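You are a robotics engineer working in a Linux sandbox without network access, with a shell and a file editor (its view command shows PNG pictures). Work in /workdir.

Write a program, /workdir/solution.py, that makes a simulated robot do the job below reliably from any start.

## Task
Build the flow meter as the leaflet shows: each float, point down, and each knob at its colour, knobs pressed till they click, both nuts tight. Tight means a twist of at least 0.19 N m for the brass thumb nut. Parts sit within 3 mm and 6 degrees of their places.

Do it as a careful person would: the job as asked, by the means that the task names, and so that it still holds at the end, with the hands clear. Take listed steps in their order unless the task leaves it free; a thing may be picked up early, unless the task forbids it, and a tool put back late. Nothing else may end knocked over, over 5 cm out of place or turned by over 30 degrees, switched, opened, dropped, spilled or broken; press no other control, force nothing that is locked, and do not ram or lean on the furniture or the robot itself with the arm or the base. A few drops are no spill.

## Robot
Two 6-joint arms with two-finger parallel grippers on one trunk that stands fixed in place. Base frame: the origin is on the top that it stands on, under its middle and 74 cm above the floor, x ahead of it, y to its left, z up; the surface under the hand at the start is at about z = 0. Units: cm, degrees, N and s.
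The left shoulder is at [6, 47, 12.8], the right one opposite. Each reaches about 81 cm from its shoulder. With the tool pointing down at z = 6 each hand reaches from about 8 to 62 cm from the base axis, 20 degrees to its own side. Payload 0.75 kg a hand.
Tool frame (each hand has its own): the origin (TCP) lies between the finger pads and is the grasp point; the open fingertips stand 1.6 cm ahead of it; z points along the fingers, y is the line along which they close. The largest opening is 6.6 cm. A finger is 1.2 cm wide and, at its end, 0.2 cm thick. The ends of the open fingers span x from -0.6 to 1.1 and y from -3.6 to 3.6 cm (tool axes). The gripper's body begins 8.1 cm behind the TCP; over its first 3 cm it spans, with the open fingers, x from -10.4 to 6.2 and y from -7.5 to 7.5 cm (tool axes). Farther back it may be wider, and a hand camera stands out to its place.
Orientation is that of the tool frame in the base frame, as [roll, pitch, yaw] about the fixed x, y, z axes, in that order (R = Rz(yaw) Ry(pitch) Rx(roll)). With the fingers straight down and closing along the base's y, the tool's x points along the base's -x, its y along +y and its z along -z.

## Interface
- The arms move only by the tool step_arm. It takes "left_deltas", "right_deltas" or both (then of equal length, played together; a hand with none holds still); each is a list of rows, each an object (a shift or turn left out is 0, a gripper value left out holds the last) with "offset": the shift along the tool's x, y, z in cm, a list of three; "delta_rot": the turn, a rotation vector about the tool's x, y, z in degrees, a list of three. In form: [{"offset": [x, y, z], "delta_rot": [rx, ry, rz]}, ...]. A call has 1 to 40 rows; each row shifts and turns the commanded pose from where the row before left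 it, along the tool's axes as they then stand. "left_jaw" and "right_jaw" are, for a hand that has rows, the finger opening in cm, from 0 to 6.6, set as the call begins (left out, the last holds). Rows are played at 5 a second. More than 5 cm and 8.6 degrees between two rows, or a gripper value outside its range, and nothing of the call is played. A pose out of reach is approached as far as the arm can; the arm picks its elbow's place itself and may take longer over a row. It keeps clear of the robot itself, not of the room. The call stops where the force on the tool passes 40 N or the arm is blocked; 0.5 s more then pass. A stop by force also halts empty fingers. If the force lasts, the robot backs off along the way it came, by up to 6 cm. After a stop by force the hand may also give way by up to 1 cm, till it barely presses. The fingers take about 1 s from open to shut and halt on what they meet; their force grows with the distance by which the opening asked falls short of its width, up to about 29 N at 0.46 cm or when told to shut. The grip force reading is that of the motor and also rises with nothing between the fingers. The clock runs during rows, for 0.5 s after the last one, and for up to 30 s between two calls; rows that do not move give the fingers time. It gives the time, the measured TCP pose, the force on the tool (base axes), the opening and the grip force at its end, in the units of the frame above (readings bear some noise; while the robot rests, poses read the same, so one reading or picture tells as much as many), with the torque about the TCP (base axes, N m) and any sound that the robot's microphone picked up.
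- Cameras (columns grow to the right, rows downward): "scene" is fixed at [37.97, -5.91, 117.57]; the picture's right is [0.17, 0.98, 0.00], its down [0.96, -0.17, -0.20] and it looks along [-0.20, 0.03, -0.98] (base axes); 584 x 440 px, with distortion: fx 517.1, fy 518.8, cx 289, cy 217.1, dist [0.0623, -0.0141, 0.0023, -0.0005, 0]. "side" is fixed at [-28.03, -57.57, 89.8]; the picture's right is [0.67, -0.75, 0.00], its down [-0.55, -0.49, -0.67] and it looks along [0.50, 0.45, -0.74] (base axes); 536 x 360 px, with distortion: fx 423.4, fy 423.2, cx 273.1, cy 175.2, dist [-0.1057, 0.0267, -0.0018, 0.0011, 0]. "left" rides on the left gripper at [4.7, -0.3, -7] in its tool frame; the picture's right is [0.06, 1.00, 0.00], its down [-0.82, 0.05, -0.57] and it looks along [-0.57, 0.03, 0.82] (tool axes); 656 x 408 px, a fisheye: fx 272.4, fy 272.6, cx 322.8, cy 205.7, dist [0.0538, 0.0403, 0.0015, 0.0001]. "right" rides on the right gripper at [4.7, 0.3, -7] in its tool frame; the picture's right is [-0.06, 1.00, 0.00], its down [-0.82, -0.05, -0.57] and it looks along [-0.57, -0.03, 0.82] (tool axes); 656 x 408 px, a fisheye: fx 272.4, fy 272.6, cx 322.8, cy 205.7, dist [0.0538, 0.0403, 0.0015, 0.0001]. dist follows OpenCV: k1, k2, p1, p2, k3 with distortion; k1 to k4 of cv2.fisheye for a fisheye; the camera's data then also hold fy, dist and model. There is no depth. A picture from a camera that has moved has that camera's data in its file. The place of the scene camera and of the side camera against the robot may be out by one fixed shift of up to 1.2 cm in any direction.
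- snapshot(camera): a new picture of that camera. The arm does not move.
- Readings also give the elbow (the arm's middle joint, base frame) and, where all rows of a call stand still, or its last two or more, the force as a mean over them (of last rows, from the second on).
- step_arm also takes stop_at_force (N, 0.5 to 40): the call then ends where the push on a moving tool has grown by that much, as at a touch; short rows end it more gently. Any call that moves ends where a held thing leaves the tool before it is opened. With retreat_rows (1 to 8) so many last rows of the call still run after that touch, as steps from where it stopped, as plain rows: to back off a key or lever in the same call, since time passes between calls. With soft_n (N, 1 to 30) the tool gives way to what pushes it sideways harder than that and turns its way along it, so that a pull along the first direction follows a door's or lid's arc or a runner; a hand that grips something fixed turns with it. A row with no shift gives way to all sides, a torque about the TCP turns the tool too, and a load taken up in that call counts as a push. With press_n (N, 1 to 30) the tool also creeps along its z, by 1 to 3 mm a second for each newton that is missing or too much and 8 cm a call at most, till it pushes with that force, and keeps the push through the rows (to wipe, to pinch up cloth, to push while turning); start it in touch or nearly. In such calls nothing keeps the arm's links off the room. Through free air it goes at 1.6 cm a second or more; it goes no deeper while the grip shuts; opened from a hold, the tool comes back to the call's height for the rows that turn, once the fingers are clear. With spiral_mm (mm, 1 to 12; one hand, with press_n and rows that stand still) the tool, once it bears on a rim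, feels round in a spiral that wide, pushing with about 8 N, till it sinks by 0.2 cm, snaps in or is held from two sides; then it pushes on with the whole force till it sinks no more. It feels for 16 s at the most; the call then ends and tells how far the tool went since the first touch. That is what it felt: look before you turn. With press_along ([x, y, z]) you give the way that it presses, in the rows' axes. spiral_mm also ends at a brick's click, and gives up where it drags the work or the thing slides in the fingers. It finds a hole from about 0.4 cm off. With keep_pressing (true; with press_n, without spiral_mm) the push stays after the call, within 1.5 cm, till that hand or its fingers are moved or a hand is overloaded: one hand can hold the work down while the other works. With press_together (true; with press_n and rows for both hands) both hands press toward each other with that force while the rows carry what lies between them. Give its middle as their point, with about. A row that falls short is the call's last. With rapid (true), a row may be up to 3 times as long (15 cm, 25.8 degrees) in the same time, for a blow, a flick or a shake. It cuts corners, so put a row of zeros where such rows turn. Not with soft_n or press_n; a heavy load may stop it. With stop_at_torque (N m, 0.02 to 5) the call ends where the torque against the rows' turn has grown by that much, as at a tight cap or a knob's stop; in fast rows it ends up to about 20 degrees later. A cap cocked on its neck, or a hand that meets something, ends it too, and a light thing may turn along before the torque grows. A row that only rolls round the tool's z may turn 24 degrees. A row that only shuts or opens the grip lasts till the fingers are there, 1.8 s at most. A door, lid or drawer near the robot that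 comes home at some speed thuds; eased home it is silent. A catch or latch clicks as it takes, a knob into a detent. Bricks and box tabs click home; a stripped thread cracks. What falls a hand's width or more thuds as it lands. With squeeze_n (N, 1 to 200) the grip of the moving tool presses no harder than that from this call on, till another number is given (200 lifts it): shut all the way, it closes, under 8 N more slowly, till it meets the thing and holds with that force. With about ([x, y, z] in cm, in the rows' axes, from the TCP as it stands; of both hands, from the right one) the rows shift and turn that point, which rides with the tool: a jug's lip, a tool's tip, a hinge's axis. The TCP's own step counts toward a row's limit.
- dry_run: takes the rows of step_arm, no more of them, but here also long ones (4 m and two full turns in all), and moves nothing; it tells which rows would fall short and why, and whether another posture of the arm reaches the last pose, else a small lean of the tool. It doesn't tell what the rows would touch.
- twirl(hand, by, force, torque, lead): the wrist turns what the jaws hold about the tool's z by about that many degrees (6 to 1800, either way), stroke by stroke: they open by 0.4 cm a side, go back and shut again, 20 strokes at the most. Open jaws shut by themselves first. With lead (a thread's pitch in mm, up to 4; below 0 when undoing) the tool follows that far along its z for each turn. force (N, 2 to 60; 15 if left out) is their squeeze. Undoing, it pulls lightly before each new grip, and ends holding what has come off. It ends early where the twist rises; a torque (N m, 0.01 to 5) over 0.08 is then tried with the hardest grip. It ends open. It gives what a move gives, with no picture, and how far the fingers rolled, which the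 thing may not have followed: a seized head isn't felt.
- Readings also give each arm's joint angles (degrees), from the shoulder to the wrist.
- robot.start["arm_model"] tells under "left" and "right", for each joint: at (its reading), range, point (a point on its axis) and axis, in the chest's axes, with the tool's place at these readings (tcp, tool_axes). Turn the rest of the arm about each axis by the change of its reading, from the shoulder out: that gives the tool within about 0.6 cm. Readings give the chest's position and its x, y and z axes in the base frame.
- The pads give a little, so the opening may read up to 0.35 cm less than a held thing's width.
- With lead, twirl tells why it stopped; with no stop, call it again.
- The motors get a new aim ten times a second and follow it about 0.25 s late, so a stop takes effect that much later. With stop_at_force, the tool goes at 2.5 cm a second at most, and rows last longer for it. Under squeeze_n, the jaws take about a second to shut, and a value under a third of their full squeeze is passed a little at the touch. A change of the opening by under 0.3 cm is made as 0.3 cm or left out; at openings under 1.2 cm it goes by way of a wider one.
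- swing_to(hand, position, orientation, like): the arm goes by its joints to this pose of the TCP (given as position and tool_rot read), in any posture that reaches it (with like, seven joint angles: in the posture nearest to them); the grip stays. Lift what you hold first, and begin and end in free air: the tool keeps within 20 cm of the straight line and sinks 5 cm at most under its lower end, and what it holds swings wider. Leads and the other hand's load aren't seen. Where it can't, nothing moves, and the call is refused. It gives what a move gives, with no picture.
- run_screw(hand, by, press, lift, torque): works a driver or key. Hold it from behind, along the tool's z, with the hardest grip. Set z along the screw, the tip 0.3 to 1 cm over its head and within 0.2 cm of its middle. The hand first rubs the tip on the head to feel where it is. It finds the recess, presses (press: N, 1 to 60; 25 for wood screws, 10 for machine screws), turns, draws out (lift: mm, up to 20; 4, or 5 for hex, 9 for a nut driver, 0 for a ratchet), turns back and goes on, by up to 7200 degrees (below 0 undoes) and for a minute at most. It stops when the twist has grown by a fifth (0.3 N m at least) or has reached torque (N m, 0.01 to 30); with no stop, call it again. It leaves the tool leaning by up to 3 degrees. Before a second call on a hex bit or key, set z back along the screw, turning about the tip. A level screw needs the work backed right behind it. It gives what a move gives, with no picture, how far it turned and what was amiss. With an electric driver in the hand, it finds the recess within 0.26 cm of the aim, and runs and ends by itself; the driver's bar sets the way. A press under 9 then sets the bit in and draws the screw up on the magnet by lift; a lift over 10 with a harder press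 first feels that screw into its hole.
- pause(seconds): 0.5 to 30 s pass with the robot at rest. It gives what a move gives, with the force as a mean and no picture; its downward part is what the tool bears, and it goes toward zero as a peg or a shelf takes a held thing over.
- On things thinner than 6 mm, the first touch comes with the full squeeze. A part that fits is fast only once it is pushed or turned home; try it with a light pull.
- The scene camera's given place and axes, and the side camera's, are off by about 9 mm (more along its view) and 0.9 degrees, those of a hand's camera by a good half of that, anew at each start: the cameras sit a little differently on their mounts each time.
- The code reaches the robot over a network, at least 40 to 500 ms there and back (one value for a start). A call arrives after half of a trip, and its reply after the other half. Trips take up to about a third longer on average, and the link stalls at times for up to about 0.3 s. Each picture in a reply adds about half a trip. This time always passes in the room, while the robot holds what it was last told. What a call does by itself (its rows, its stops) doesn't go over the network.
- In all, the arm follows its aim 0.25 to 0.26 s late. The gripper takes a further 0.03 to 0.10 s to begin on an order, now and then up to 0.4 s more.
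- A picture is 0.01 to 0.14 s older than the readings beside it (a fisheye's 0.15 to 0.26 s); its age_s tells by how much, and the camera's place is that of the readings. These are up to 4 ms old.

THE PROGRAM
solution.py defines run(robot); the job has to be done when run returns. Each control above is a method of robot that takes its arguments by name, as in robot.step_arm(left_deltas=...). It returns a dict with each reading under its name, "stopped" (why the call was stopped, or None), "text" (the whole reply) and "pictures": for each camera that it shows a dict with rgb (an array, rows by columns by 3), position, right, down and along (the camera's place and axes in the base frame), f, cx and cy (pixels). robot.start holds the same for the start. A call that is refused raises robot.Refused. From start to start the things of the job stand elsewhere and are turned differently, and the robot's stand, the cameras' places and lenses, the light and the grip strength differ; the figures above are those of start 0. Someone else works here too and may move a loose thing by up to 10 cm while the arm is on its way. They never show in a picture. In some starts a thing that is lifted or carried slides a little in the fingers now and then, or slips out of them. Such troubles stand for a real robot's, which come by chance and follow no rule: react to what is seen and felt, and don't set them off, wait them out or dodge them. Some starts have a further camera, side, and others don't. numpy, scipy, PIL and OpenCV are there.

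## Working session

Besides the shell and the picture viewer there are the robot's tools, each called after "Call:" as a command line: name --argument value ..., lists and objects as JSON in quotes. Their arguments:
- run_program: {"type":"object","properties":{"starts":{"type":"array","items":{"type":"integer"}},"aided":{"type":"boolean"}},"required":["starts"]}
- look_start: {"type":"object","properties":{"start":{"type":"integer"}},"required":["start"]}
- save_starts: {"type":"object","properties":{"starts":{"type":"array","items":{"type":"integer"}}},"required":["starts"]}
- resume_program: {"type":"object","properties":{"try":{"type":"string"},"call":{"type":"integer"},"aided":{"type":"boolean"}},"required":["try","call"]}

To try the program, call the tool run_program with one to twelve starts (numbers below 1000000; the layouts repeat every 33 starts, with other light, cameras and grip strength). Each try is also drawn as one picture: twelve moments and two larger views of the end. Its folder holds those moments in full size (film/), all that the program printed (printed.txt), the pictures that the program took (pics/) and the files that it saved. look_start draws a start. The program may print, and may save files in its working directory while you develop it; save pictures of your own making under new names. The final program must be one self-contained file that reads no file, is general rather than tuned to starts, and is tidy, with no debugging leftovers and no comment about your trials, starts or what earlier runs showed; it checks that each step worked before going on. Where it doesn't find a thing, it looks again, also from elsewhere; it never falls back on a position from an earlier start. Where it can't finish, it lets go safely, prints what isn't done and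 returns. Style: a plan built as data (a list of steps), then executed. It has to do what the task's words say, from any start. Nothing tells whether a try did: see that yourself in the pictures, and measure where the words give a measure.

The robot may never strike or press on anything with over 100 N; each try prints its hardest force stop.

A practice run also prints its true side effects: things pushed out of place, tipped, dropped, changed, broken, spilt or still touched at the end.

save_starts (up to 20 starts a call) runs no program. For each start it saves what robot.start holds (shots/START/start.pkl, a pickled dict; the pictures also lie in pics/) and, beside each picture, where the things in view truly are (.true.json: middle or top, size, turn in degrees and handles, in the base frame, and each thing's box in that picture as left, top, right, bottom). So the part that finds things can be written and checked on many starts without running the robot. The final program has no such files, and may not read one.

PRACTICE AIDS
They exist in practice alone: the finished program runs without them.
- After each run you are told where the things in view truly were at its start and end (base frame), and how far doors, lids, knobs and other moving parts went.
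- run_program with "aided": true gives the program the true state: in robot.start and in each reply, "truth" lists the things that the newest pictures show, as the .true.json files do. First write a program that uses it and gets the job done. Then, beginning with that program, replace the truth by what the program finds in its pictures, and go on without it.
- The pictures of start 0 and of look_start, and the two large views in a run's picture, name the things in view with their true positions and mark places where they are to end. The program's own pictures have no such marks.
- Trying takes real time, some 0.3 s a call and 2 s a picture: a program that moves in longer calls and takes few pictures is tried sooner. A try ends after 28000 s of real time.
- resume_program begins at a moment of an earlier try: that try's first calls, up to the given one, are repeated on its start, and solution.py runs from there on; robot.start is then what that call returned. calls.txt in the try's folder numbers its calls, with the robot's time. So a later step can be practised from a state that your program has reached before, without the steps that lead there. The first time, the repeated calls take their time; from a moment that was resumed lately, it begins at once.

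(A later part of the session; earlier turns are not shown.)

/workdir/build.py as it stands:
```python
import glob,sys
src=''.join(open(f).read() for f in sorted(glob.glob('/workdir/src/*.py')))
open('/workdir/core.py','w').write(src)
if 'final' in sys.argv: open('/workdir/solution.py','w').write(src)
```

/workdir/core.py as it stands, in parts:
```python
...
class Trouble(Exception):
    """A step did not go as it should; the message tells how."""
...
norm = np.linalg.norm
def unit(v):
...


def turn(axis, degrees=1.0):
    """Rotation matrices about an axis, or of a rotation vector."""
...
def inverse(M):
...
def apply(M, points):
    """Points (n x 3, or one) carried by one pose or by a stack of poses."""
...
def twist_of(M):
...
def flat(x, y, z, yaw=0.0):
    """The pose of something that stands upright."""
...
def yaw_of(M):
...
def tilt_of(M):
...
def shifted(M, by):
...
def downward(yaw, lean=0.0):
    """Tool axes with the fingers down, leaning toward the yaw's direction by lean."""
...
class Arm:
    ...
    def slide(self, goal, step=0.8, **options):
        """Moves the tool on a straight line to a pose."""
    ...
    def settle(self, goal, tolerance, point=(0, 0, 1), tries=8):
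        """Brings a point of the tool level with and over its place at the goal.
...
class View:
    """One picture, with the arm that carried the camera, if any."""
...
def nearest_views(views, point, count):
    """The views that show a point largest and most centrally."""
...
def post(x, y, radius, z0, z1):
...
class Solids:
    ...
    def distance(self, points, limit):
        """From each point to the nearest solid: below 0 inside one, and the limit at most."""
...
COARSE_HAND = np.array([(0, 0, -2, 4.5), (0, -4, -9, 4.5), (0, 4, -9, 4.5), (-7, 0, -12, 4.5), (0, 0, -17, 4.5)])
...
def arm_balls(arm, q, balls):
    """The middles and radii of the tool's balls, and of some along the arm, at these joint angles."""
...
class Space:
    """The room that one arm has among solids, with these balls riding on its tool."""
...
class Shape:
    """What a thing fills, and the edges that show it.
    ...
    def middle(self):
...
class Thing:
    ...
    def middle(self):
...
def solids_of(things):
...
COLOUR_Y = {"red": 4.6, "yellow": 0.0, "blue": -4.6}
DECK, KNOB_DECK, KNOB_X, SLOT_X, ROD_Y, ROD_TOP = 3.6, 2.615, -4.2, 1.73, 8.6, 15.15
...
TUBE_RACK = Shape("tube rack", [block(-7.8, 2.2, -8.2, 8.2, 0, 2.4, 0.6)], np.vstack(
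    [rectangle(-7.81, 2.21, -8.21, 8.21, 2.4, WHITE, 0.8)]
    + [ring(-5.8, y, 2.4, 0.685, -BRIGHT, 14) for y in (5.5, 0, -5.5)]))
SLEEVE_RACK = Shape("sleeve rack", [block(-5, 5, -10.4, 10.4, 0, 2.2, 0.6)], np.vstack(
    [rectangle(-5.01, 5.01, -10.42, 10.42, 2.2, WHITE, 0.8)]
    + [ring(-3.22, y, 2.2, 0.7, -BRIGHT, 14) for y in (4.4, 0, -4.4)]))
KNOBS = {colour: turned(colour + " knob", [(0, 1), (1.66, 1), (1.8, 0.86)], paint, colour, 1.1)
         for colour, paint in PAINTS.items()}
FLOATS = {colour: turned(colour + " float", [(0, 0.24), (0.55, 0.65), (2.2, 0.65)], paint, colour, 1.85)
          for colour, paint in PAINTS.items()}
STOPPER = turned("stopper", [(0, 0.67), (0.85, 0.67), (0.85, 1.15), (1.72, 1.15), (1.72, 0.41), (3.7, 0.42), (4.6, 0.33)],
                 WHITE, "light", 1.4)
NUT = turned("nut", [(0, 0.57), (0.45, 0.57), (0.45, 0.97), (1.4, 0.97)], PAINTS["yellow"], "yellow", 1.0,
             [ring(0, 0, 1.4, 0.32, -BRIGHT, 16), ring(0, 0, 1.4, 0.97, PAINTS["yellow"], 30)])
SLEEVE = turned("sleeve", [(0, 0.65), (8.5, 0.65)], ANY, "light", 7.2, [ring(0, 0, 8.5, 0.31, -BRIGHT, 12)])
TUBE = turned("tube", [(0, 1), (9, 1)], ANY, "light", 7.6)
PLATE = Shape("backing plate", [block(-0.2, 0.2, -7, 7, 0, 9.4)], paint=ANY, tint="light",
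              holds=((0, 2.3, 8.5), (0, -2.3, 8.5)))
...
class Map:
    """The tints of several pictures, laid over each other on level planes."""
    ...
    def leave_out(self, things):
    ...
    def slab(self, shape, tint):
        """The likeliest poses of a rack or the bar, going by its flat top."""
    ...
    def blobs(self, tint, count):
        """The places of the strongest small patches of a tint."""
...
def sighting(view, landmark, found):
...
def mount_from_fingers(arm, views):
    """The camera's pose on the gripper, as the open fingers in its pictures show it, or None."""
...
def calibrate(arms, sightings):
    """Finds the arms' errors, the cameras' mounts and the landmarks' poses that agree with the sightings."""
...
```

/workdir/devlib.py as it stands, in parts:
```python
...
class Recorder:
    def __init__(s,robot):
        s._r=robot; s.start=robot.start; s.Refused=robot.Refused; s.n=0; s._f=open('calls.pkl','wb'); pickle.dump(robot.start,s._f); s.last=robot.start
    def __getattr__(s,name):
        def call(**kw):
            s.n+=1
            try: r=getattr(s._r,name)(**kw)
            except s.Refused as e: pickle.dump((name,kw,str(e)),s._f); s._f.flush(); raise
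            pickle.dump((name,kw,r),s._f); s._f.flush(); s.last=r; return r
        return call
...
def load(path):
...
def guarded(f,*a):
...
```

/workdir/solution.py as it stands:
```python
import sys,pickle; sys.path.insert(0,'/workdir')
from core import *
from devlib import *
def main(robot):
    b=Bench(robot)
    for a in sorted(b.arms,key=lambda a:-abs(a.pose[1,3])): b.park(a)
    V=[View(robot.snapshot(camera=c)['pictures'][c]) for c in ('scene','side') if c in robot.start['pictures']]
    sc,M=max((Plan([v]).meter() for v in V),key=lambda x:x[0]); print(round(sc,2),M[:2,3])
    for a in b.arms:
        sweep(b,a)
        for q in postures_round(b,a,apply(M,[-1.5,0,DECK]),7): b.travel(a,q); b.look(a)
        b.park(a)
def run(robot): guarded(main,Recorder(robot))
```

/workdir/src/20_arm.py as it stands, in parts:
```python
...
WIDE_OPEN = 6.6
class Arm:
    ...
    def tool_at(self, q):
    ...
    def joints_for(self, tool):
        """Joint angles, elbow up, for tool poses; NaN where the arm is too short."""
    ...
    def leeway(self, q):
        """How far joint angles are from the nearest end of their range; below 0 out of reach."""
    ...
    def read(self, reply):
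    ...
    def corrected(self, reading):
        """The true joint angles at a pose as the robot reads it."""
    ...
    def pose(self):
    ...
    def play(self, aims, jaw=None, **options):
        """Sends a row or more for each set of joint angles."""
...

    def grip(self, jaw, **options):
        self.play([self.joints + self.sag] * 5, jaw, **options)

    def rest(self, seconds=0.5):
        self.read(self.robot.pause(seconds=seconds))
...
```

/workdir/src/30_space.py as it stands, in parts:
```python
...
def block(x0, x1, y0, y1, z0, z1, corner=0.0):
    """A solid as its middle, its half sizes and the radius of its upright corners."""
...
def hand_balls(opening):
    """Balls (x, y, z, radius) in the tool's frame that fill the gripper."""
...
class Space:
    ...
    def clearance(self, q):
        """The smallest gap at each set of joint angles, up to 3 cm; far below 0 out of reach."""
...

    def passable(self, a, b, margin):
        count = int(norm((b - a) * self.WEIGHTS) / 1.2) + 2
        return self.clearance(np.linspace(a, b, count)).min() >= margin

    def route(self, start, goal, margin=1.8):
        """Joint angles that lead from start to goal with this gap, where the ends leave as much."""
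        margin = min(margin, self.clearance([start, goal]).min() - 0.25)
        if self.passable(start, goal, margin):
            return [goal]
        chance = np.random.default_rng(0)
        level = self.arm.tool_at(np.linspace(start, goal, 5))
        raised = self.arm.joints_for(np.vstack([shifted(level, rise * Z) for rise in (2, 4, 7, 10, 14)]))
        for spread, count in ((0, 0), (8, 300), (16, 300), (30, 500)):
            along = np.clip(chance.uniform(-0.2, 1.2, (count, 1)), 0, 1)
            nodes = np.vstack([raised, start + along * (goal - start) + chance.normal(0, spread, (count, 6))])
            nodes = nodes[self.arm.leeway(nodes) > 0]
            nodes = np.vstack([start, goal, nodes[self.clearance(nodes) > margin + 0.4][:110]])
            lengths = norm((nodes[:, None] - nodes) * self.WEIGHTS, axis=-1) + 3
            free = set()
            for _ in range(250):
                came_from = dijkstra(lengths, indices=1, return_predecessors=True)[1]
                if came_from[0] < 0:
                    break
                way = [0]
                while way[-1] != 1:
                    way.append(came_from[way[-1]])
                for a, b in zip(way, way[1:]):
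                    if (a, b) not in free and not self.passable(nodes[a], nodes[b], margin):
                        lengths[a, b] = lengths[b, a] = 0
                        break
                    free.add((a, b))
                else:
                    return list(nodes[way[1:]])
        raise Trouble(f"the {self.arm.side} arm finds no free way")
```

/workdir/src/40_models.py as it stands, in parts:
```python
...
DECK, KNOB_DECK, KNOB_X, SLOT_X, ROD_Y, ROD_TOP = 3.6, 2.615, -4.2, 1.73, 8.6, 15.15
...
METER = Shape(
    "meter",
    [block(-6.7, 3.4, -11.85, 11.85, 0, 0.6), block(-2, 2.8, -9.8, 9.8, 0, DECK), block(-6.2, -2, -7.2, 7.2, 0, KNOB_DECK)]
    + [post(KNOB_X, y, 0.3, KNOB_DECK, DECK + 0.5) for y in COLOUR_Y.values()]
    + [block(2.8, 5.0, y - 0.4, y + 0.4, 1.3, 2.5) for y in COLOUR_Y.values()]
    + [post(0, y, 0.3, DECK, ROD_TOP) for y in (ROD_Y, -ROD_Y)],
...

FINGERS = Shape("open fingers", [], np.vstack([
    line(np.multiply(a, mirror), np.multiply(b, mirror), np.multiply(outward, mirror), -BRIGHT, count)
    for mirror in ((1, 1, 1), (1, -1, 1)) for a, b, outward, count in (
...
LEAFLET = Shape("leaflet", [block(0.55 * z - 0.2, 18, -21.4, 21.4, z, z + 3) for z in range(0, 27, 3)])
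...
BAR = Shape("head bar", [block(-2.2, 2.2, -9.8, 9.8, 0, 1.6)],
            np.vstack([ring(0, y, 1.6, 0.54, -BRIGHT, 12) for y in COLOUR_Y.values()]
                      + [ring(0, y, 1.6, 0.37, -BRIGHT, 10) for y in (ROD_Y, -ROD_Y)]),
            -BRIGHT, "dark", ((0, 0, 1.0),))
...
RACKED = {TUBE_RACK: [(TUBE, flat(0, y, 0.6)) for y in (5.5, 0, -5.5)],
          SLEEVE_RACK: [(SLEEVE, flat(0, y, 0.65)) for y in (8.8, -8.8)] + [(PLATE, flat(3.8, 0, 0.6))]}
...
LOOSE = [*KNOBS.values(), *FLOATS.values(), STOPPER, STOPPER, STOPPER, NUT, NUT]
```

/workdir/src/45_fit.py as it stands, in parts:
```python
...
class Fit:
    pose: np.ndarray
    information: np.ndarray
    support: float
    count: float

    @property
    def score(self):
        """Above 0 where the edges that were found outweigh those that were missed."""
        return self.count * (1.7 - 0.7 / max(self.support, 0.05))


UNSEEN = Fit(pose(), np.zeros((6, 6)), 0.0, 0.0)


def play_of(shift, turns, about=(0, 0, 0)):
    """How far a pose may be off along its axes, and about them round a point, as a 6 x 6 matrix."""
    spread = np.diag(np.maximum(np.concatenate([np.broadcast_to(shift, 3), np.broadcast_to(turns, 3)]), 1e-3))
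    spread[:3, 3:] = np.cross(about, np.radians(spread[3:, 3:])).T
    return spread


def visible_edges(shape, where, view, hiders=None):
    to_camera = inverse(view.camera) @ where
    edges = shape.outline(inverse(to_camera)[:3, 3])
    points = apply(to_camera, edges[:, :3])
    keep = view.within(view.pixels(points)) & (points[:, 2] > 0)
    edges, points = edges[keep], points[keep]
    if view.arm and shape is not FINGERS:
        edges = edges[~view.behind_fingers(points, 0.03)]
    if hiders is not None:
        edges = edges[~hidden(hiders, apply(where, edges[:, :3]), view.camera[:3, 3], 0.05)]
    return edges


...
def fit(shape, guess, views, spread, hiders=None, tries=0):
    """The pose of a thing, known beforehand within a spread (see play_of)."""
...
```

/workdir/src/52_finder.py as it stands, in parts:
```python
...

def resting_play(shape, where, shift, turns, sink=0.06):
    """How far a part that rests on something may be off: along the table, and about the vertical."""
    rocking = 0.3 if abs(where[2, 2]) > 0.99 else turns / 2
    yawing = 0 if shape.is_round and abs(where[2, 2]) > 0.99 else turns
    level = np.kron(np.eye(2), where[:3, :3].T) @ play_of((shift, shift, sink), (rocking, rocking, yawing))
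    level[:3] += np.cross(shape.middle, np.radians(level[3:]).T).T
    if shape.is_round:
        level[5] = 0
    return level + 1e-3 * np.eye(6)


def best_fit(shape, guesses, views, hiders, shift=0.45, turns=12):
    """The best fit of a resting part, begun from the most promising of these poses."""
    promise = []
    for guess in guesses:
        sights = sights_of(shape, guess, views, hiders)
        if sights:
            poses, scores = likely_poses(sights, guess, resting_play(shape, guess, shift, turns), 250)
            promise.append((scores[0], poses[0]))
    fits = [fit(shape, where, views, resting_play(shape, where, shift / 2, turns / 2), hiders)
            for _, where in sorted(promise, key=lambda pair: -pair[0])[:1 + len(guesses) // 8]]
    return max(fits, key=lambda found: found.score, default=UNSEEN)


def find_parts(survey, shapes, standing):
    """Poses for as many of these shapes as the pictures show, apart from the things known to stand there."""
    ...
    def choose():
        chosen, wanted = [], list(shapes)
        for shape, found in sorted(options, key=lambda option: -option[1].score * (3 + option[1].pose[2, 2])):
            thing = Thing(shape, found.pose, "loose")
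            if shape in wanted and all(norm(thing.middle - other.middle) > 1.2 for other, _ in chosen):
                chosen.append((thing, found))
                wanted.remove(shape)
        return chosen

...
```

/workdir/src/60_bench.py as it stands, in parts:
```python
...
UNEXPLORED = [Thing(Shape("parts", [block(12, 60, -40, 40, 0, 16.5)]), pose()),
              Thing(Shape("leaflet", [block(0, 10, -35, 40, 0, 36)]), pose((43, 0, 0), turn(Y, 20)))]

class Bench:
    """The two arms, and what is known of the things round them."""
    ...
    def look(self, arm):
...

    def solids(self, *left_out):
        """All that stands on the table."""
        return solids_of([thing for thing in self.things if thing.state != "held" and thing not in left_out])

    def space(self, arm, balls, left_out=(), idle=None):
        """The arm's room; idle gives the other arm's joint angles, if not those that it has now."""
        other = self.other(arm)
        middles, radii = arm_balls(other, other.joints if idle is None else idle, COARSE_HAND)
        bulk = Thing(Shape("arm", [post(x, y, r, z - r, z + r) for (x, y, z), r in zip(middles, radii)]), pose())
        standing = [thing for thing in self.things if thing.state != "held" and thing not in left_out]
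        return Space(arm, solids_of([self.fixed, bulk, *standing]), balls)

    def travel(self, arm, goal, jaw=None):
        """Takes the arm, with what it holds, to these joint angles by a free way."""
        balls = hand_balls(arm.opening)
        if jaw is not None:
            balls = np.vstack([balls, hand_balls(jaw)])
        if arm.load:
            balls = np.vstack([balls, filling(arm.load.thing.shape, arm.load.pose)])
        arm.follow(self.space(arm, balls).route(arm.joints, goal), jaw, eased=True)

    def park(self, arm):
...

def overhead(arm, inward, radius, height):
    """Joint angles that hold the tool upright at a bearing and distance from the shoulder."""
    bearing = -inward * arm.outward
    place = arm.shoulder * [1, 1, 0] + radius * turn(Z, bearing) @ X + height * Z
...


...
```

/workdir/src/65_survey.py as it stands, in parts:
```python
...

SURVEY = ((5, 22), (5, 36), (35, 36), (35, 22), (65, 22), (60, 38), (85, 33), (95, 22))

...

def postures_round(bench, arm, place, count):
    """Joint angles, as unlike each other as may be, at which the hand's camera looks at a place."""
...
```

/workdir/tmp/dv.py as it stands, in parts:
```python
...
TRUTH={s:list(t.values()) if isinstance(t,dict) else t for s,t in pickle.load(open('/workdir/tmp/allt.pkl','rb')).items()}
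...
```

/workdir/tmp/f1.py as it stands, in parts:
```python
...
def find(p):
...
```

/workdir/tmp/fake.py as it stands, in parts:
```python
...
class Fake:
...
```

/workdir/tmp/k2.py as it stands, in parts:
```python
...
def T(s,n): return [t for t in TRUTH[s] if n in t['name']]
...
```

```bash
cd /workdir; python3 - <<'E'
def sub(p,*pairs):
    s=open('src/'+p).read()
    for a,b in zip(pairs[::2],pairs[1::2]):
        assert a in s,(p,a); s=s.replace(a,b)
    open('src/'+p,'w').write(s)
def cut(p,a,b,new):
    s=open('src/'+p).read(); i=s.index(a); j=s.index(b,i) if b else len(s); open('src/'+p,'w').write(s[:i]+new+s[j:])
cut('45_fit.py','    @property\n    def score','def visible_edges','''    @property
    def score(self):
        """The share of the edges that were found, less where they are few."""
        return self.support * self.count / (self.count + 10)


UNSEEN = Fit(pose(), np.zeros((6, 6)), 0.0, 0.0)


def play_of(shift, turns, frame=pose()):
    """How far a thing may be off along and about the axes of a frame that rides on it, as a 6 x 6 matrix."""
    R = frame[:3, :3]
    carried = np.block([[R, np.radians(np.cross(frame[:3, 3], R.T).T)], [0 * R, R]])
    return carried * np.maximum(np.concatenate([np.broadcast_to(shift, 3), np.broadcast_to(turns, 3)]), 0.005)


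''')
cut('52_finder.py','def resting_play','def best_fit','''def resting_play(shape, where, shift, turns):
    """How far a part that rests on something may be off: along the table, and about the vertical."""
    upright = where[2, 2] > 0.99
    rocking = 0.3 if upright else turns / 2
    yawing = 0 if shape.is_round and upright else turns
    return play_of((shift, shift, 0.06), (rocking, rocking, yawing), pose(shape.middle, where[:3, :3].T))


''')
sub('52_finder.py','(3 + option[1].pose[2, 2])','(6 + option[1].pose[2, 2])')
cut('30_space.py','    def passable','        chance =','''    def route(self, start, goal, margin=1.8):
        """Joint angles that lead from start to goal with this gap, or with less near ends that have less."""
        ends, end_gaps = self.arm.tool_at([start, goal])[:, :3, 3], self.clearance([start, goal])

        def surplus(q):
            away = norm(self.arm.tool_at(q)[:, None, :3, 3] - ends, axis=-1)
            return self.clearance(q) - np.minimum((end_gaps - 0.2 + 0.15 * away).min(-1), margin)

        def passable(a, b):
            return surplus(np.linspace(a, b, int(norm((b - a) * self.WEIGHTS) / 1.0) + 2)).min() >= 0

        if passable(start, goal):
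            return [goal]
''')
sub('30_space.py','nodes[self.clearance(nodes) > margin + 0.4][:110]','nodes[surplus(nodes) > 0.3][:110]','not self.passable(nodes[a], nodes[b], margin)','not passable(nodes[a], nodes[b])')
cut('20_arm.py','    def grip(self','    def rest','''    def grip(self, jaw, **options):
        self.play([self.corrected(self.command)], jaw, **options)

''')
sub('60_bench.py','''pose((43, 0, 0), turn(Y, 20)))]''','''pose((37, 0, 0), turn(Y, 28)))]''','block(0, 10, -35, 40, 0, 36)','block(0, 10, -40, 50, 0, 32)')
cut('60_bench.py','def overhead',None,'''def overhead(arm, inward, radius, height, lean=0):
    """Joint angles that hold the tool at a bearing and distance from the shoulder."""
    bearing = -inward * arm.outward
    place = arm.shoulder * [1, 1, 0] + radius * turn(Z, bearing) @ X + height * Z
    return arm.joints_for(pose(place, downward(bearing, lean)))


def parked(arm):
    return overhead(arm, -10, 24, 26)
''')
cut('65_survey.py','SURVEY =','def postures_round','''# Bearing inward from the shoulder, distance from it and the tool's lean.
SURVEY = ((-12, 26, -15), (-8, 36, 0), (25, 35, 0), (28, 26, -15), (62, 26, -15), (55, 39, 0), (85, 36, 0), (98, 26, -15))


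def sweep(bench, arm):
    """Pictures of the arm's side of the table."""
    views = []
    for inward, radius, lean in SURVEY:
        bench.travel(arm, overhead(arm, inward, radius, 23, lean), WIDE_OPEN)
        views.append(bench.look(arm))
    return views


''')
open('src/65_survey.py','a').write('''

def sight_meter(meter, views):
    """Sightings of the meter in those of the views that show it; the best sets its pose."""
    fits = [(fit(METER, Map([view]).meter(), [view], play_of((0.4, 0.4, 1.2), 2.5), tries=1000), view) for view in views]
    fits = [(found, view) for found, view in fits if found.support > 0.65 and found.count > 80]
    if fits:
        best = max((found for found, _ in fits), key=lambda found: found.count).pose
        meter.pose = flat(*best[:2, 3], 0, yaw_of(best))
    return [sighting(view, meter, found) for found, view in fits]


def find_slab(survey, shape, tint):
    """A rack or the bar, or None."""
    fits = [fit(shape, guess, nearest_views(survey.views, guess[:3, 3], 1), play_of((0.6, 0.6, 0.3), (1, 1, 3)), tries=600)
            for guess in survey.slab(shape, tint)]
    best = max(fits, key=lambda found: found.score)
    return Thing(shape, flat(*best.pose[:2, 3], 0, yaw_of(best.pose))) if best.support > 0.55 else None


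def contents(rack):
    return [Thing(shape, rack.pose @ where, "racked") for shape, where in RACKED[rack.shape]]


def explore(bench):
    """Looks at the whole table, calibrates the arms, and finds the things."""
    for arm in sorted(bench.arms, key=lambda arm: -abs(arm.pose[1, 3])):
        bench.park(arm)
    meter, views, sightings = Thing(METER, None), [], []
    for arm in bench.arms:
        swept = sweep(bench, arm)
        arm.seen_mount = mount_from_fingers(arm, swept[::2])
        sightings += sight_meter(meter, swept[4:])
        if meter.pose is None:
            raise Trouble("the meter's base is not to be seen")
        views += swept
        for q in postures_round(bench, arm, apply(meter.pose, (-1.5, 0, DECK)), 6):
            bench.travel(arm, q)
            views.append(bench.look(arm))
            sightings += sight_meter(meter, views[-1:])
        bench.park(arm)
    calibrate(bench.arms, sightings)

    survey = Map(views)
    leaflet = Thing(LEAFLET, survey.leaflet())
    survey.leave_out([Thing(METER_BLOCKS, meter.pose), leaflet])
    racks = [find_slab(survey, shape, "light") for shape in RACKED]
    if None in racks:
        raise Trouble("a rack is not to be seen")
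    for rack in racks:
        for view in nearest_views(views, rack.middle, 8):
            found = fit(rack.shape, rack.pose, [view], play_of(0.4, 1.5), solids_of([meter, *contents(rack)]), 400)
            if found.support > 0.65 and found.count > 25:
                sightings.append(sighting(view, rack, found))
    calibrate(bench.arms, sightings)

    bench.meter = meter
    bench.things = [meter, leaflet, *racks, *contents(racks[0]), *contents(racks[1])]
    bar = find_slab(survey, BAR, "dark")
    if bar:
        bar.state = "loose"
        bench.things.append(bar)
    survey.leave_out(bench.things[2:])
    bench.things += [thing for thing, _ in find_parts(survey, LOOSE, bench.things)]
''')
sub('40_models.py','\nFINGERS =','METER_BLOCKS = Shape("meter without its foot plate", METER.solids[1:])\n\nFINGERS =')
E
cat > tmp/ed.py <<'E'
def sub(p,*pairs):
    s=open('/workdir/src/'+p).read()
    for a,b in zip(pairs[::2],pairs[1::2]):
        assert a in s,(p,a); s=s.replace(a,b)
    open('/workdir/src/'+p,'w').write(s)
def cut(p,a,b,new):
    s=open('/workdir/src/'+p).read(); i=s.index(a); j=s.index(b,i) if b else len(s); open('/workdir/src/'+p,'w').write(s[:i]+new+s[j:])
E
python3 build.py; python3 tmp/k6.py | tail -n +8 | grep -v 'nut.*tint [01].[089]' | cut -c1-150; python3 - <<'E'
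import sys; sys.path.insert(0,'/workdir/tmp')
from fake import *
for k in (0,5,11):
    b=Bench(Fake(k))
    for a in sorted(b.arms,key=lambda a:-abs(a.pose[1,3])): b.park(a)
    for a in b.arms:
        for i,r,l in SURVEY:
            q=overhead(a,i,r,23,l)
            if k==0: print(a.side,q,a.leeway(q).round(1),b.space(a,hand_balls(6.6)).clearance(q).round(1))
        sweep(b,a); b.park(a)
    print(b.robot.n)
E
```

```text
0 11 6.1 s
   blue knob [21.47 31.73  1.02] tilt 0 sup 0.62 n 74 tint 0.99 ('blue valve knob', array([-0.87, -0.03, -0.12]), 0)
3 11 9.4 s
   stopper [ 18.46 -40.79   1.2 ] tilt 90 sup 0.79 n 153 tint 0.99 ('outlet stopper', array([ 0.14,  0.19, -0.1 ]), 90)
4 11 4.5 s
   red float [35.4  25.34  2.67] tilt 0 sup 0.72 n 78 tint 0.99 ('red float', array([ 0.2 ,  0.26, -0.07]), 0)
8 11 4.7 s
   yellow knob [-0.17 25.64  0.93] tilt 0 sup 0.73 n 98 tint 0.99 ('yellow valve knob', array([ 0.27,  0.06, -0.03]), 0)
   blue float [16.   32.29  1.18] tilt 0 sup 0.71 n 69 tint 0.99 ('blue float', array([ 0.3 , -0.09, -0.08]), 0)
   red float [19.31 24.68  2.63] tilt 1 sup 0.63 n 69 tint 0.97 ('red float', array([ 0.19, -0.08, -0.03]), 0)
13 10 5.4 s
   yellow float [26.8  27.11  2.61] tilt 0 sup 0.70 n 76 tint 0.98 ('yellow float', array([ 0.3 , -0.01, -0.01]), 0)
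   red float [26.4  32.58  2.61] tilt 1 sup 0.61 n 66 tint 0.99 ('red float', array([ 0.3 ,  0.02, -0.01]), 0)
19 11 10.0 s
   stopper [41.14 -0.92  1.13] tilt 93 sup 0.87 n 184 tint 0.99 ('outlet stopper', array([ 0.56,  0.22, -0.03]), 90)
28 11 9.4 s
   stopper [ 20.07 -39.44   1.74] tilt 67 sup 0.90 n 159 tint 0.99 ('outlet stopper', array([ 0.23, -0.06, -0.14]), 68)
   yellow knob [17.53 29.9   1.03] tilt 0 sup 0.70 n 92 tint 0.97 ('yellow valve knob', array([-0.33, -0.1 , -0.13]), 0)
   red float [41.8  26.88  1.03] tilt 1 sup 0.72 n 52 tint 0.98 ('red float', array([-0.3 ,  0.12,  0.07]), 0)
29 11 9.4 s
   stopper [14.08 -0.81  1.21] tilt 91 sup 0.91 n 199 tint 0.99 ('outlet stopper', array([-0.08, -0.09, -0.11]), 90)
left [ 12.    -9.07 101.1    0.   102.97   0.  ] 19.0 3.0
left [ 8.    0.   89.64 -0.   90.36 -0.  ] 31.6 3.0
left [-25.    -1.9   91.89   0.    90.01   0.  ] 32.0 3.0
left [-28.    -9.07 101.1   -0.   102.97  -0.  ] 19.0 3.0
left [-62.    -9.07 101.1   -0.   102.97  -0.  ] 19.0 3.0
left [-55.     5.83  82.35   0.    91.82  -0.  ] 30.2 3.0
left [-85.     0.    89.64  -0.    90.36  -0.  ] 31.6 3.0
left [-98.    -9.07 101.1    0.   102.97   0.  ] 19.0 3.0
right [-12.    -9.07 101.1   -0.   102.97  -0.  ] 19.0 3.0
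right [-8.    0.   89.64  0.   90.36  0.  ] 31.6 3.0
right [25.   -1.9  91.89 -0.   90.01 -0.  ] 32.0 3.0
right [ 28.    -9.07 101.1    0.   102.97   0.  ] 19.0 3.0
right [ 62.    -9.07 101.1    0.   102.97   0.  ] 19.0 3.0
right [55.    5.83 82.35 -0.   91.82  0.  ] 30.2 3.0
right [85.    0.   89.64  0.   90.36  0.  ] 31.6 3.0
right [ 98.    -9.07 101.1   -0.   102.97  -0.  ] 19.0 3.0
20
20
20
```

```bash
cd /workdir; cat > src/70_grips.py <<'E'


# ---------------------------------------------------------------- choosing grips

PAD = np.array([0.1, 0, 1.0])  # the point of the tool that takes a part's hold
LIFT = 5.0


@dataclass
class Place:
    """Where a part is to go, and from how much higher it has to come down."""
    pose: np.ndarray
    entry: float = 0.0


@dataclass
class Move:
    """One arm's way to carry a part: its pose in the tool's frame, on the table and at the end."""
    arm: Arm
    grip: np.ndarray
    start: np.ndarray
    place: Place
    cost: float


def grips_of(shape):
    """The poses that a part may have in the tool's frame."""
    axes = downward(0 if shape.is_round else 90, np.arange(-60, 61, 7.5))
    return np.vstack([inverse(pose(hold, axes) @ pose(-PAD)) for hold in shape.holds])


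def alike(shape, where):
    """The poses, turned about its z, in which a part looks as it does in this one."""
    return where @ pose(R=turn(Z, np.arange(0, 360, 15 if shape.is_round else 180)))


def pick_opening(shape):
    return min(shape.width + 1.4, WIDE_OPEN)


def release_opening(shape):
    return max(shape.width + 0.7, 1.3)


def hold_costs(bench, arm, thing, where, grips, opening, rise):
    """For each grip and each like pose, how awkward it is to come down on a part that stands there."""
    tools = alike(thing.shape, where) @ inverse(grips)[:, None]
    q = arm.joints_for(np.array([shifted(tools, height * Z) for height in (0, 1.2, 2.5, (2.5 + rise) / 2, rise)]))
    leeway = arm.leeway(q).min(0)
    usable = (leeway > 2) & (np.abs(tools[..., 2, 1]) < 0.12) & (tools[..., 2, 2] < -0.45)
    space = bench.space(arm, hand_balls(opening), [thing], parked(bench.other(arm)), [Thing(thing.shape, where)])
    gaps = space.clearance(np.where(usable[..., None], q, np.nan)).min(0)
    costs = (((180 - tilt_of(tools)) / 22)**2 + (q[0, ..., 5] / 110)**2 + (q[0, ..., 3] / 50)**2
             + np.maximum(8 - leeway, 0) / 3 + 4 * np.exp(-(gaps - 0.1) / 0.12))
    return np.where(usable & (gaps > 0.1), costs, np.inf)


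def pick_costs(bench, arm, thing, where):
    return hold_costs(bench, arm, thing, where, grips_of(thing.shape), pick_opening(thing.shape), LIFT)


def put_costs(bench, arm, thing, place, grips):
    return hold_costs(bench, arm, thing, place.pose, grips, release_opening(thing.shape), place.entry + 2.5)


def moves_between(bench, thing, start, place):
    """All ways in which one arm can take a part from a pose to a place, the best first."""
    grips, starts, ends = grips_of(thing.shape), alike(thing.shape, start), alike(thing.shape, place.pose)
    moves = []
    for arm in bench.arms:
        picks = pick_costs(bench, arm, thing, start)
        if np.isfinite(picks).any():
            puts = put_costs(bench, arm, thing, place, grips)
            costs = 0.5 * picks + puts.min(1, keepdims=True)
            moves += [Move(arm, grips[g], starts[s], Place(ends[puts[g].argmin()], place.entry), costs[g, s])
                      for g, s in np.argwhere(np.isfinite(costs))]
    return sorted(moves, key=lambda move: move.cost)
E
python3 - <<'E'
import sys; sys.path.insert(0,'/workdir/tmp')
from ed import *
cut('60_bench.py','    def space(','    def travel','''    def space(self, arm, balls, left_out=(), idle=None, added=()):
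        """The arm's room; idle gives the other arm's joint angles, if not those that it has now."""
        other = self.other(arm)
        middles, radii = arm_balls(other, other.joints if idle is None else idle, COARSE_HAND)
        bulk = Thing(Shape("arm", [post(x, y, r, z - r, z + r) for (x, y, z), r in zip(middles, radii)]), pose())
        return Space(arm, solids_of([self.fixed, bulk, *self.standing(*left_out), *added]), balls)

''')
cut('60_bench.py','    def solids(','    def space(','''    def standing(self, *left_out):
        return [thing for thing in self.things if thing.state != "held" and thing not in left_out]

''')
E
cat > src/90_plan.py <<'E'


# ---------------------------------------------------------------- the plan

@dataclass
class Step:
    """A part, its seat in the meter's frame, and how far above the seat it first meets the meter."""
    shape: Shape
    seat: tuple
    entry: float
    finish: str = "set"


TUBE_FOOT = DECK - 1.5
TUBE_TOP = TUBE_FOOT + TUBE.height
BAR_FOOT = DECK + SLEEVE.height

PLAN = (
    [Step(KNOBS[colour], (KNOB_X, y, DECK - 0.7), 1.2, "click") for colour, y in COLOUR_Y.items()]
    + [Step(SLEEVE, (0, y, DECK), ROD_TOP - DECK) for y in (ROD_Y, -ROD_Y)]
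    + [Step(TUBE, (0, y, TUBE_FOOT), 1.5) for y in COLOUR_Y.values()]
    + [Step(FLOATS[colour], (0, y, TUBE_TOP - 1.0), 1.0, "drop") for colour, y in COLOUR_Y.items()]
    + [Step(STOPPER, (0, y, TUBE_TOP - 0.85), 0.85) for y in COLOUR_Y.values()]
    + [Step(PLATE, (SLOT_X, 0, DECK - 1.0), 1.0), Step(BAR, (0, 0, BAR_FOOT), ROD_TOP - BAR_FOOT)]
    + [Step(NUT, (0, y, BAR_FOOT + BAR.height), ROD_TOP - BAR_FOOT - BAR.height, "tighten") for y in (ROD_Y, -ROD_Y)])
E
python3 build.py
cat > tmp/p1.py <<'E'
from fake import *
from k2 import T
def truth_bench(s):
    b=Bench(Fake(s)); st=b.robot.start; v=View(st['pictures']['scene'])
    import os
    f=f'/workdir/tmp/lay{s}.pkl'
    if not os.path.exists(f):
        B=pickle.load(open('/workdir/tmp/bases.pkl','rb'))[s]; m=Map([v]); lf=m.leaflet(); m.leave_out([Thing(LEAFLET,lf)])
        pickle.dump((B,lf,[x for x in m.blobs('yellow',7)]),open(f,'wb'))
    B,lf,yb=pickle.load(open(f,'rb')); xy=np.array(B[:3,3][:2] if np.shape(B)==(4,4) else B[:2],float)
    b.meter=Thing(METER,flat(round((xy[0]-2)/5)*5+2,round(xy[1]/5)*5,0))
    t=T(s,'tube'); A=flat(*np.mean([x['centre'][:2] for x in t],0),0,t[0]['yaw']+90); t=T(s,'sleeve'); B=flat(*np.mean([x['centre'][:2] for x in t],0),0,t[0]['yaw']+90); t=T(s,'bar')[0]; C=flat(*t['centre'][:2],0,t['yaw']+90)
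    racks=[Thing(TUBE_RACK,A),Thing(SLEEVE_RACK,B)]
    b.things=[b.meter,*racks,*contents(racks[0]),*contents(racks[1]),Thing(BAR,C,'loose')]
    if 36<lf[0,3]<56: b.things.append(Thing(LEAFLET,lf))
    for t in TRUTH[s]:
        n=t['name'].split(); sh={'knob':KNOBS.get(n[0]),'float':FLOATS.get(n[0]),'stopper':STOPPER}.get(n[-1])
        if sh: b.things.append(Thing(sh,pose(t['centre'],turn(Z,t['yaw'])@turn(Y,t.get('tilt',0)))@pose(-sh.middle),'loose'))
    yb=[x for x in yb if x[1]<b.meter.pose[1,3]+5 and solids_of(b.things+[b.fixed]).distance(x+.9*Z,3)>.8][:2]
    b.things+=[Thing(NUT,pose(x),'loose') for x in yb]
    return b
if __name__=='__main__':
  for s in map(int,sys.argv[1:]):
    b=truth_bench(s); t0=time.time(); out=''
    for st in PLAN:
        pl=Place(b.meter.pose@pose(st.seat),st.entry); c=[t for t in b.things if t.shape is st.shape and t.state!='placed']
        if not c: out+=' ?'; continue
        ms=[(t,moves_between(b,t,t.pose,pl)) for t in c]; t,m=min(ms,key=lambda x:x[1][0].cost if x[1] else 999)
        out+=' '+st.shape.name.split()[-1][:2]+(':%s%.0f/%.0f'%(m[0].arm.side[0].upper(),180-tilt_of(m[0].place.pose@inverse(m[0].grip)),m[0].cost) if m else ':NONE'+('p' if not any(np.isfinite(pick_costs(b,a,t,t.pose)).any() for a in b.arms) else ''))
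        t.pose=pl.pose if st.finish!='drop' else shifted(pl.pose,-7*Z); t.state='placed'
    print(s,b.meter.pose[:2,3].astype(int),out,'%.0fs'%(time.time()-t0),flush=True)
E
python3 -c "
import pickle; print(pickle.load(open('tmp/bases.pkl','rb'))[0])"; python3 tmp/p1.py 0 3 8 29
```

```text
[31.25   0.125 -3.   ]
0 [32  0]  kn:L0/1 kn:L0/1 kn:L7/1 sl:R30/3 sl:R0/0 tu:L0/0 tu:L0/0 tu:L8/1 fl:L0/1 fl:L0/1 fl:L8/2 st:R8/1 st:R8/1 st:R8/1 pl:R0/3 ba:R8/1 nu:R22/5 nu:R0/1 5s
3 [32  0]  kn:L0/1 kn:L0/1 kn:L7/1 sl:R30/3 sl:R0/0 tu:L0/0 tu:L0/0 tu:L8/1 fl:L0/1 fl:L0/1 fl:L8/2 st:L8/1 st:R0/0 st:NONEp pl:R0/3 ba:R8/1 nu:R22/5 nu:R0/1 3s
8 [22  0]  kn:L0/1 kn:L0/1 kn:L7/1 sl:R22/2 sl:R0/0 tu:L0/0 tu:L0/0 tu:L0/0 fl:L0/1 fl:L0/1 fl:L0/1 st:R0/0 st:R0/0 st:R0/0 pl:R0/3 ba:R0/1 nu:R15/3 nu:NONEp 6s
29 [32 15]  kn:L0/1 kn:L0/1 kn:L7/1 sl:L22/2 sl:R30/3 tu:L0/0 tu:L0/0 tu:L0/0 fl:L0/1 fl:L0/1 fl:L0/1 st:L0/0 st:L15/1 st:R45/8 pl:NONE ba:L0/1 nu:L30/7 nu:R15/4 5s
```

```bash
cd /workdir; (python3 tmp/p1.py $(seq 0 2 32) > tmp/o1.txt & python3 tmp/p1.py $(seq 1 2 32) > tmp/o2.txt; wait); sort -n tmp/o1.txt tmp/o2.txt | sed -E 's/ [a-z]+:[LR](0|7|8|15)\/[0-3]\b//g'
```

```text
0 [32  0]  sl:R30/3 nu:R22/5 17s
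1 [32 10]  sl:L30/3 fl:L15/4 fl:NONEp st:R22/3 pl:NONE nu:R45/15 12s
2 [32 10]  sl:L22/2 fl:NONEp st:R22/2 pl:NONE 10s
3 [32  0]  sl:R30/3 st:NONEp nu:R22/5 11s
4 [32  0]  sl:R30/3 st:R22/3 st:L30/4 nu:R22/5 11s
5 [32  5]  sl:L22/3 pl:NONE 12s
6 [32 -5]  sl:R22/2 tu:L22/2 fl:L22/5 16s
7 [32 10]  sl:L22/2 pl:NONE ba:R30/6 nu:R45/15 16s
8 [22  0]  sl:R22/2 nu:NONEp 16s
9 [32 10]  sl:L30/3 fl:L8/4 st:R30/6 st:R22/2 pl:NONE ba:R30/6 nu:R45/15 9s
10 [27 15]  sl:R22/2 st:R30/4 st:R22/3 pl:NONE ba:R38/8 nu:L38/10 11s
11 [32 10]  sl:L22/2 st:R22/2 pl:NONE ba:L30/5 nu:R45/15 9s
12 [32 10]  sl:L22/2 st:R22/2 pl:NONE ba:L30/5 nu:L38/10 12s
13 [27  5]  kn:NONEp sl:L22/2 nu:R30/8 13s
14 [32  0]  sl:R30/3 nu:R22/5 11s
15 [32 10]  fl:NONEp st:R22/3 pl:NONE ba:R30/6 13s
16 [27 10]  fl:NONEp pl:NONE nu:L38/11 15s
17 [32  0]  sl:R30/3 nu:R22/5 ? 10s
18 [32 10]  sl:L22/2 st:R22/2 st:NONE pl:NONE ba:R30/6 nu:R45/15 14s
19 [32 10]  fl:NONEp st:R22/3 st:L60/11 pl:NONE ba:R30/6 nu:R45/15 12s
20 [22  5]  sl:L22/2 nu:R30/8 16s
21 [32 10]  sl:L30/3 st:L22/3 st:R22/3 pl:NONE ba:L30/5 nu:L45/13 12s
22 [32  0]  sl:R30/3 nu:R22/5 12s
23 [ 32 -10]  kn:R22/3 tu:L22/2 tu:L30/3 fl:NONE 11s
24 [32 10]  pl:NONE nu:R45/15 nu:NONEp 12s
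25 [32 10]  sl:L22/2 fl:NONEp st:R30/6 st:R22/2 pl:NONE ba:L22/4 nu:R45/15 11s
26 [32  5]  sl:L22/2 st:R22/2 pl:NONE nu:R38/10 11s
27 [27  0]  sl:R30/3 fl:NONEp nu:R15/4 16s
28 [32  0]  sl:R30/3 st:NONEp 12s
29 [32 15]  sl:L22/2 sl:R30/3 st:R45/8 pl:NONE nu:L30/7 nu:R15/4 15s
30 [32 -5]  sl:R22/2 tu:L22/2 fl:L22/5 st:L60/13 5s
31 [32 10]  sl:L30/3 fl:L22/5 pl:NONE ba:R30/6 nu:R45/15 12s
32 [32 10]  sl:L22/2 st:R22/2 pl:NONE ba:R30/6 5s
```

```bash
cd /workdir; cat > tmp/p2.py <<'E'
from p1 import *
for s in (1,2,3,8,13,15,16,18,19,23,24,25,27,28):
    b=truth_bench(s)
    for st in PLAN:
        pl=Place(b.meter.pose@pose(st.seat),st.entry); c=[t for t in b.things if t.shape is st.shape and t.state!='placed']
        if not c: continue
        t=c[0]
        if t.state=='loose' and not any(np.isfinite(pick_costs(b,a,t,t.pose)).any() for a in b.arms):
            near=sorted([(float(solids_of([o]).distance(t.middle,20)),o.shape.name) for o in b.things+[b.fixed] if o is not t])[:4]
            tools=alike(t.shape,t.pose)@inverse(grips_of(t.shape))[:,None]; best=[]
            for a in b.arms:
                q=a.joints_for(tools); ok=(a.leeway(q)>2)&(np.abs(tools[...,2,1])<.12)
                g=b.space(a,hand_balls(pick_opening(t.shape)),[],parked(b.other(a))).clearance(np.where(ok[...,None],q,np.nan)); best.append(g.max())
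            print(s,t.shape.name,t.middle,tilt_of(t.pose).round(),(t.middle-b.meter.pose[:3,3])[:2],[(round(d,1),n) for d,n in near],np.array(best))
        t.pose=pl.pose if st.finish!='drop' else shifted(pl.pose,-7*Z); t.state='placed'
E
python3 tmp/p2.py
```

```text
1 blue float [31.4 38.2  1.1] 0.0 [-0.6 28.2] [(0.9, 'tube rack'), (1.1, 'robot'), (13.8, 'leaflet'), (16.4, 'meter')] [ 0.01 -9.  ]
2 yellow float [39.  25.4  1.1] 0.0 [ 7.  15.4] [(0.6, 'tube rack'), (1.1, 'robot'), (5.1, 'meter'), (9.4, 'sleeve')] [-0.03 -9.  ]
3 stopper [ 18.6 -40.6   1.1] 90.0 [-13.4 -40.6] [(1.1, 'robot'), (10.7, 'sleeve rack'), (11.3, 'head bar'), (15.8, 'stopper')] [-9.   -4.82]
8 nut [ 26.5 -37.6   0.7] 0.0 [  4.5 -37.6] [(0.7, 'robot'), (1.0, 'sleeve rack'), (17.9, 'leaflet'), (20.0, 'backing plate')] [-9.    0.03]
13 blue knob [10.3 36.5  0.9] 0.0 [-16.7  31.5] [(0.1, 'robot'), (13.7, 'blue float'), (14.0, 'tube rack'), (16.2, 'red float')] [-0.84 -9.  ]
15 red float [27.2 36.2  1.1] 0.0 [-4.8 26.2] [(0.8, 'tube rack'), (1.1, 'robot'), (6.6, 'yellow float'), (11.8, 'blue float')] [-0.11 -9.  ]
16 red float [28.5 40.3  1.1] 0.0 [ 1.5 30.3] [(0.6, 'tube rack'), (1.1, 'robot'), (11.9, 'blue float'), (14.3, 'yellow float')] [-0.05 -9.  ]
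19 red float [40.2 34.7  1.1] 0.0 [ 8.2 24.7] [(0.9, 'tube rack'), (1.1, 'robot'), (11.2, 'yellow float'), (12.1, 'blue float')] [ 0.01 -9.  ]
24 nut [ 11.8 -36.4   0.7] 0.0 [-20.2 -46.4] [(0.7, 'robot'), (20.0, 'backing plate'), (20.0, 'blue float'), (20.0, 'blue knob')] [-9.    0.09]
25 red float [30.1 37.5  1.1] 0.0 [-1.9 27.5] [(0.8, 'tube rack'), (1.1, 'robot'), (6.7, 'yellow float'), (8.0, 'blue float')] [-0.05 -9.  ]
27 blue float [24.  36.2  1.1] 0.0 [-3.  36.2] [(0.8, 'tube rack'), (1.1, 'robot'), (20.0, 'backing plate'), (20.0, 'blue knob')] [ 0.07 -9.  ]
28 stopper [ 20.3 -39.5   1.6] 68.0 [-11.7 -39.5] [(0.8, 'head bar'), (1.6, 'robot'), (8.5, 'sleeve rack'), (17.4, 'backing plate')] [-9.   -0.89]
```

```bash
cd /workdir; cat > src/80_skills.py <<'E'


# ---------------------------------------------------------------- picking and placing

@dataclass
class Load:
    """A held part, its pose in the tool's frame, and the opening at which it is held."""
    thing: Thing
    pose: np.ndarray
    width: float


def raised(arm, tool, height):
    """Joint angles for a tool pose lifted by a height."""
    q = arm.joints_for(shifted(tool, height * Z))
    if arm.leeway(q) < 0:
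        raise Trouble(f"the {arm.side} arm can't reach")
    return q


def locate(bench, view, thing, shift):
    """Corrects a resting part's pose by one picture."""
    hiders = solids_of(bench.standing(thing))
    rack = next((rack for rack in bench.things if rack.shape in RACKED and thing.state == "racked"
                 and any(shape is thing.shape for shape, _ in RACKED[rack.shape])), None)
    guess = thing.pose
    if rack:
        found = fit(rack.shape, rack.pose, [view], play_of((shift, shift, 0.05), (0.1, 0.1, 1)), solids_of(contents(rack)), 300)
        log(f"  rack {found.support:.2f}/{found.count:.0f} {twist_of(inverse(rack.pose) @ found.pose)}")
        if found.support > 0.6:
            guess = found.pose @ inverse(rack.pose) @ guess
        found = fit(thing.shape, guess, [view], play_of((0.05, 0.05, 0.03), 1), hiders)
    else:
        found = fit(thing.shape, guess, [view], resting_play(thing.shape, guess, shift, 3), hiders, 300)
    log(f"  {thing.shape.name} {found.support:.2f}/{found.count:.0f} {twist_of(inverse(thing.pose) @ found.pose)}")
    if found.support < 0.5 and not rack:
        raise Trouble(f"the {thing.shape.name} is not where it was")
    return found.pose


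def pick(bench, thing, move):
    arm, opening = move.arm, pick_opening(thing.shape)
    bench.park(bench.other(arm))
    thing.pose = move.start
    bench.travel(arm, raised(arm, thing.pose @ inverse(move.grip), LIFT), opening)
    where = locate(bench, bench.look(arm), thing, 0.25)
    goal = where @ inverse(move.grip)
    arm.slide(shifted(goal, 1.5 * Z))
    arm.slide(goal, step=0.4)
    arm.settle(goal, 0.12)
    where = locate(bench, bench.look(arm), thing, 0.15)
    grip = inverse(arm.pose) @ where
    log(f"  grip off {twist_of(inverse(move.grip) @ grip)}")
    arm.grip(0)
    log(f"  width {arm.opening} force {arm.reply[arm.side + '_gripper_force']}")
    if arm.opening < 0.15:
        arm.grip(opening)
        raise Trouble(f"the grip missed the {thing.shape.name}")
    thing.state, arm.load = "held", Load(thing, centred(thing.shape, inverse(arm.pose) @ where), arm.opening)
    arm.slide(shifted(arm.pose, LIFT * Z))


def centred(shape, grip):
    """A part's pose in the tool's frame once the pads have set it straight between them."""
    across = unit(Y - grip[:3, 2] * grip[1, 2]) if shape.is_round else grip[:3, 0] * np.sign(grip[1, 0])
    straight = pose(PAD, turn(np.cross(across, Y), np.degrees(1))) @ pose(-PAD) @ grip
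    return shifted(straight, -straight[1, 3] * Y)


def sight_load(bench, view, arm, slack):
    """Corrects the held part's pose in the tool's frame."""
    load = arm.load
    play = play_of(slack * np.array([0.1, 0.02, 0.12]), slack * np.array([0.3, 1.5, 0.3]), inverse(load.pose) @ pose(PAD))
    found = fit(load.thing.shape, view.tool @ load.pose, [view], play, solids_of(bench.standing()), 300)
    seen = inverse(view.tool) @ found.pose
    log(f"  load {found.support:.2f}/{found.count:.0f} {twist_of(pose(-PAD) @ seen @ inverse(load.pose) @ pose(PAD))}")
    if found.support > 0.5:
        load.pose = seen


def sight_bench(bench, view, arm):
    """The correction that takes the meter to where this picture shows it."""
    others = bench.standing(bench.meter)
    if arm.load:
        others.append(Thing(arm.load.thing.shape, view.tool @ arm.load.pose))
    found = fit(METER, bench.meter.pose, [view], play_of(0.12, 0.3), solids_of(others), 300)
    log(f"  meter {found.support:.2f}/{found.count:.0f} {twist_of(inverse(bench.meter.pose) @ found.pose)}")
    return found.pose @ inverse(bench.meter.pose) if found.support > 0.5 else pose()


def line_up(bench, arm, place):
    """Brings the held part to just over its place; gives the place as the hand's camera sees it."""
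    load = arm.load
    bench.travel(arm, raised(arm, place.pose @ inverse(load.pose), place.entry + 2.5))
    for height in (1.0, 0.25):
        view = bench.look(arm)
        sight_load(bench, view, arm, 1.0)
        seat = sight_bench(bench, view, arm) @ place.pose
        goal = shifted(seat, (place.entry + height) * Z) @ inverse(load.pose)
        arm.slide(goal, step=0.4)
        arm.settle(goal, 0.06 if height < 0.5 else 0.2, load.pose[:3, 3])
    log(f"  lined up {twist_of(inverse(seat) @ arm.pose @ load.pose)}")
    return seat


def let_go(bench, arm, where, state):
    thing = arm.load.thing
    arm.grip(release_opening(thing.shape))
    thing.pose, thing.state, arm.load = where, state, None
E
cat >> src/10_geometry.py <<'E'


def log(text):
    print(text)
E
python3 build.py
cat >> devlib.py <<'E'
def save_state(bench,extra=None):
    import core
    r=bench.robot; n=r.n+getattr(r,'base',0); t=r.last['time_s']
    names={id(v):v.name for v in shapes_of(core)}
    class P(pickle.Pickler):
        def persistent_id(s,o): return names.get(id(o))
    with open('state_%.1f.pkl'%t,'wb') as f: P(f).dump((bench,extra,n))
    print('[state call %d t %.0f]'%(n,t))
def shapes_of(core):
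    L=[v for v in vars(core).values() if isinstance(v,core.Shape)]
    return L+list(core.KNOBS.values())+list(core.FLOATS.values())
def read_state(path,robot=None):
    import core
    names={v.name:v for v in shapes_of(core)}
    class U(pickle.Unpickler):
        def persistent_load(s,k): return names[k]
    bench,extra,n=U(open(path,'rb')).load(); bench.robot=robot
    for a in bench.arms: a.robot=robot
    if robot is not None: robot.base=n
    return bench,extra
def resume_state(robot):
    import glob,os,re
    t=robot.start['time_s']
    if t<1: return None
    k=re.search(r'start(\d+)',os.getcwd()).group(1); best=None
    for f in sorted(glob.glob('/workdir/runs/*_start%s/state_*.pkl'%k)):
        if abs(float(f.split('state_')[1][:-4])-t)<1.5:
            b,e=read_state(f,robot); d=max(np.abs(np.array(robot.start[a.side+'_position'])-a.reading[:3,3]).max() for a in b.arms)
            if best is None or d<=best[0]: best=(d,f)
    print('resumed',best); b,e=read_state(best[1],robot)
    for a in b.arms: a.read(robot.start)
    return b,e
E
sed -i "s/s.last=robot.start$/s.last=robot.start; s.base=0/" devlib.py; sed -i "s/pickle.dump((name,kw,r),s._f); s._f.flush(); s.last=r; return r/pickle.dump((name,kw,r),s._f); s._f.flush(); s.last=r if 'time_s' in r else s.last; return r/" devlib.py
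cat > solution.py <<'E'
import sys,pickle; sys.path.insert(0,'/workdir')
from core import *
from devlib import *
np.set_printoptions(precision=2,suppress=True,linewidth=200)
def F(arm):
    r=arm.reply; return f"F {r[arm.side+'_contact_force']} w {arm.opening} {r['text'][:r['text'].find('time_s')].strip()[:200]} {r.get('sound','')}"
def main(robot):
    b=Bench(robot); explore(b); print([(t.shape.name,t.middle.round(1).tolist()) for t in b.things if t.shape in (NUT,METER)],len(b.things)); save_state(b)
    for st in PLAN[:2]:
        pl=Place(b.meter.pose@pose(st.seat),st.entry); t=[t for t in b.things if t.shape is st.shape and t.state!='placed'][0]
        m=moves_between(b,t,t.pose,pl)[0]; arm=m.arm; print(st.shape.name,arm.side)
        pick(b,t,m); seat=line_up(b,arm,m.place); b.look(arm)
        rel=lambda: twist_of(inverse(seat)@arm.pose@arm.load.pose)
        print(rel(),F(arm)); save_state(b,(seat,arm.side))
        arm.slide(shifted(seat,0.3*Z)@inverse(arm.load.pose),step=.2); print(rel(),F(arm))
        for n in (5,12,22):
            arm.play([arm.corrected(arm.command)]*5,press_n=n); print(n,rel(),F(arm))
        print(arm.reply['text']); v=b.look(arm); sight_load(b,v,arm,1); sight_bench(b,v,arm); print(rel())
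        let_go(b,arm,seat,'placed'); arm.slide(shifted(arm.pose,3*Z)); b.look(arm); save_state(b)
def run(robot): guarded(main,Recorder(robot))
E
```

```text
(no output)
```

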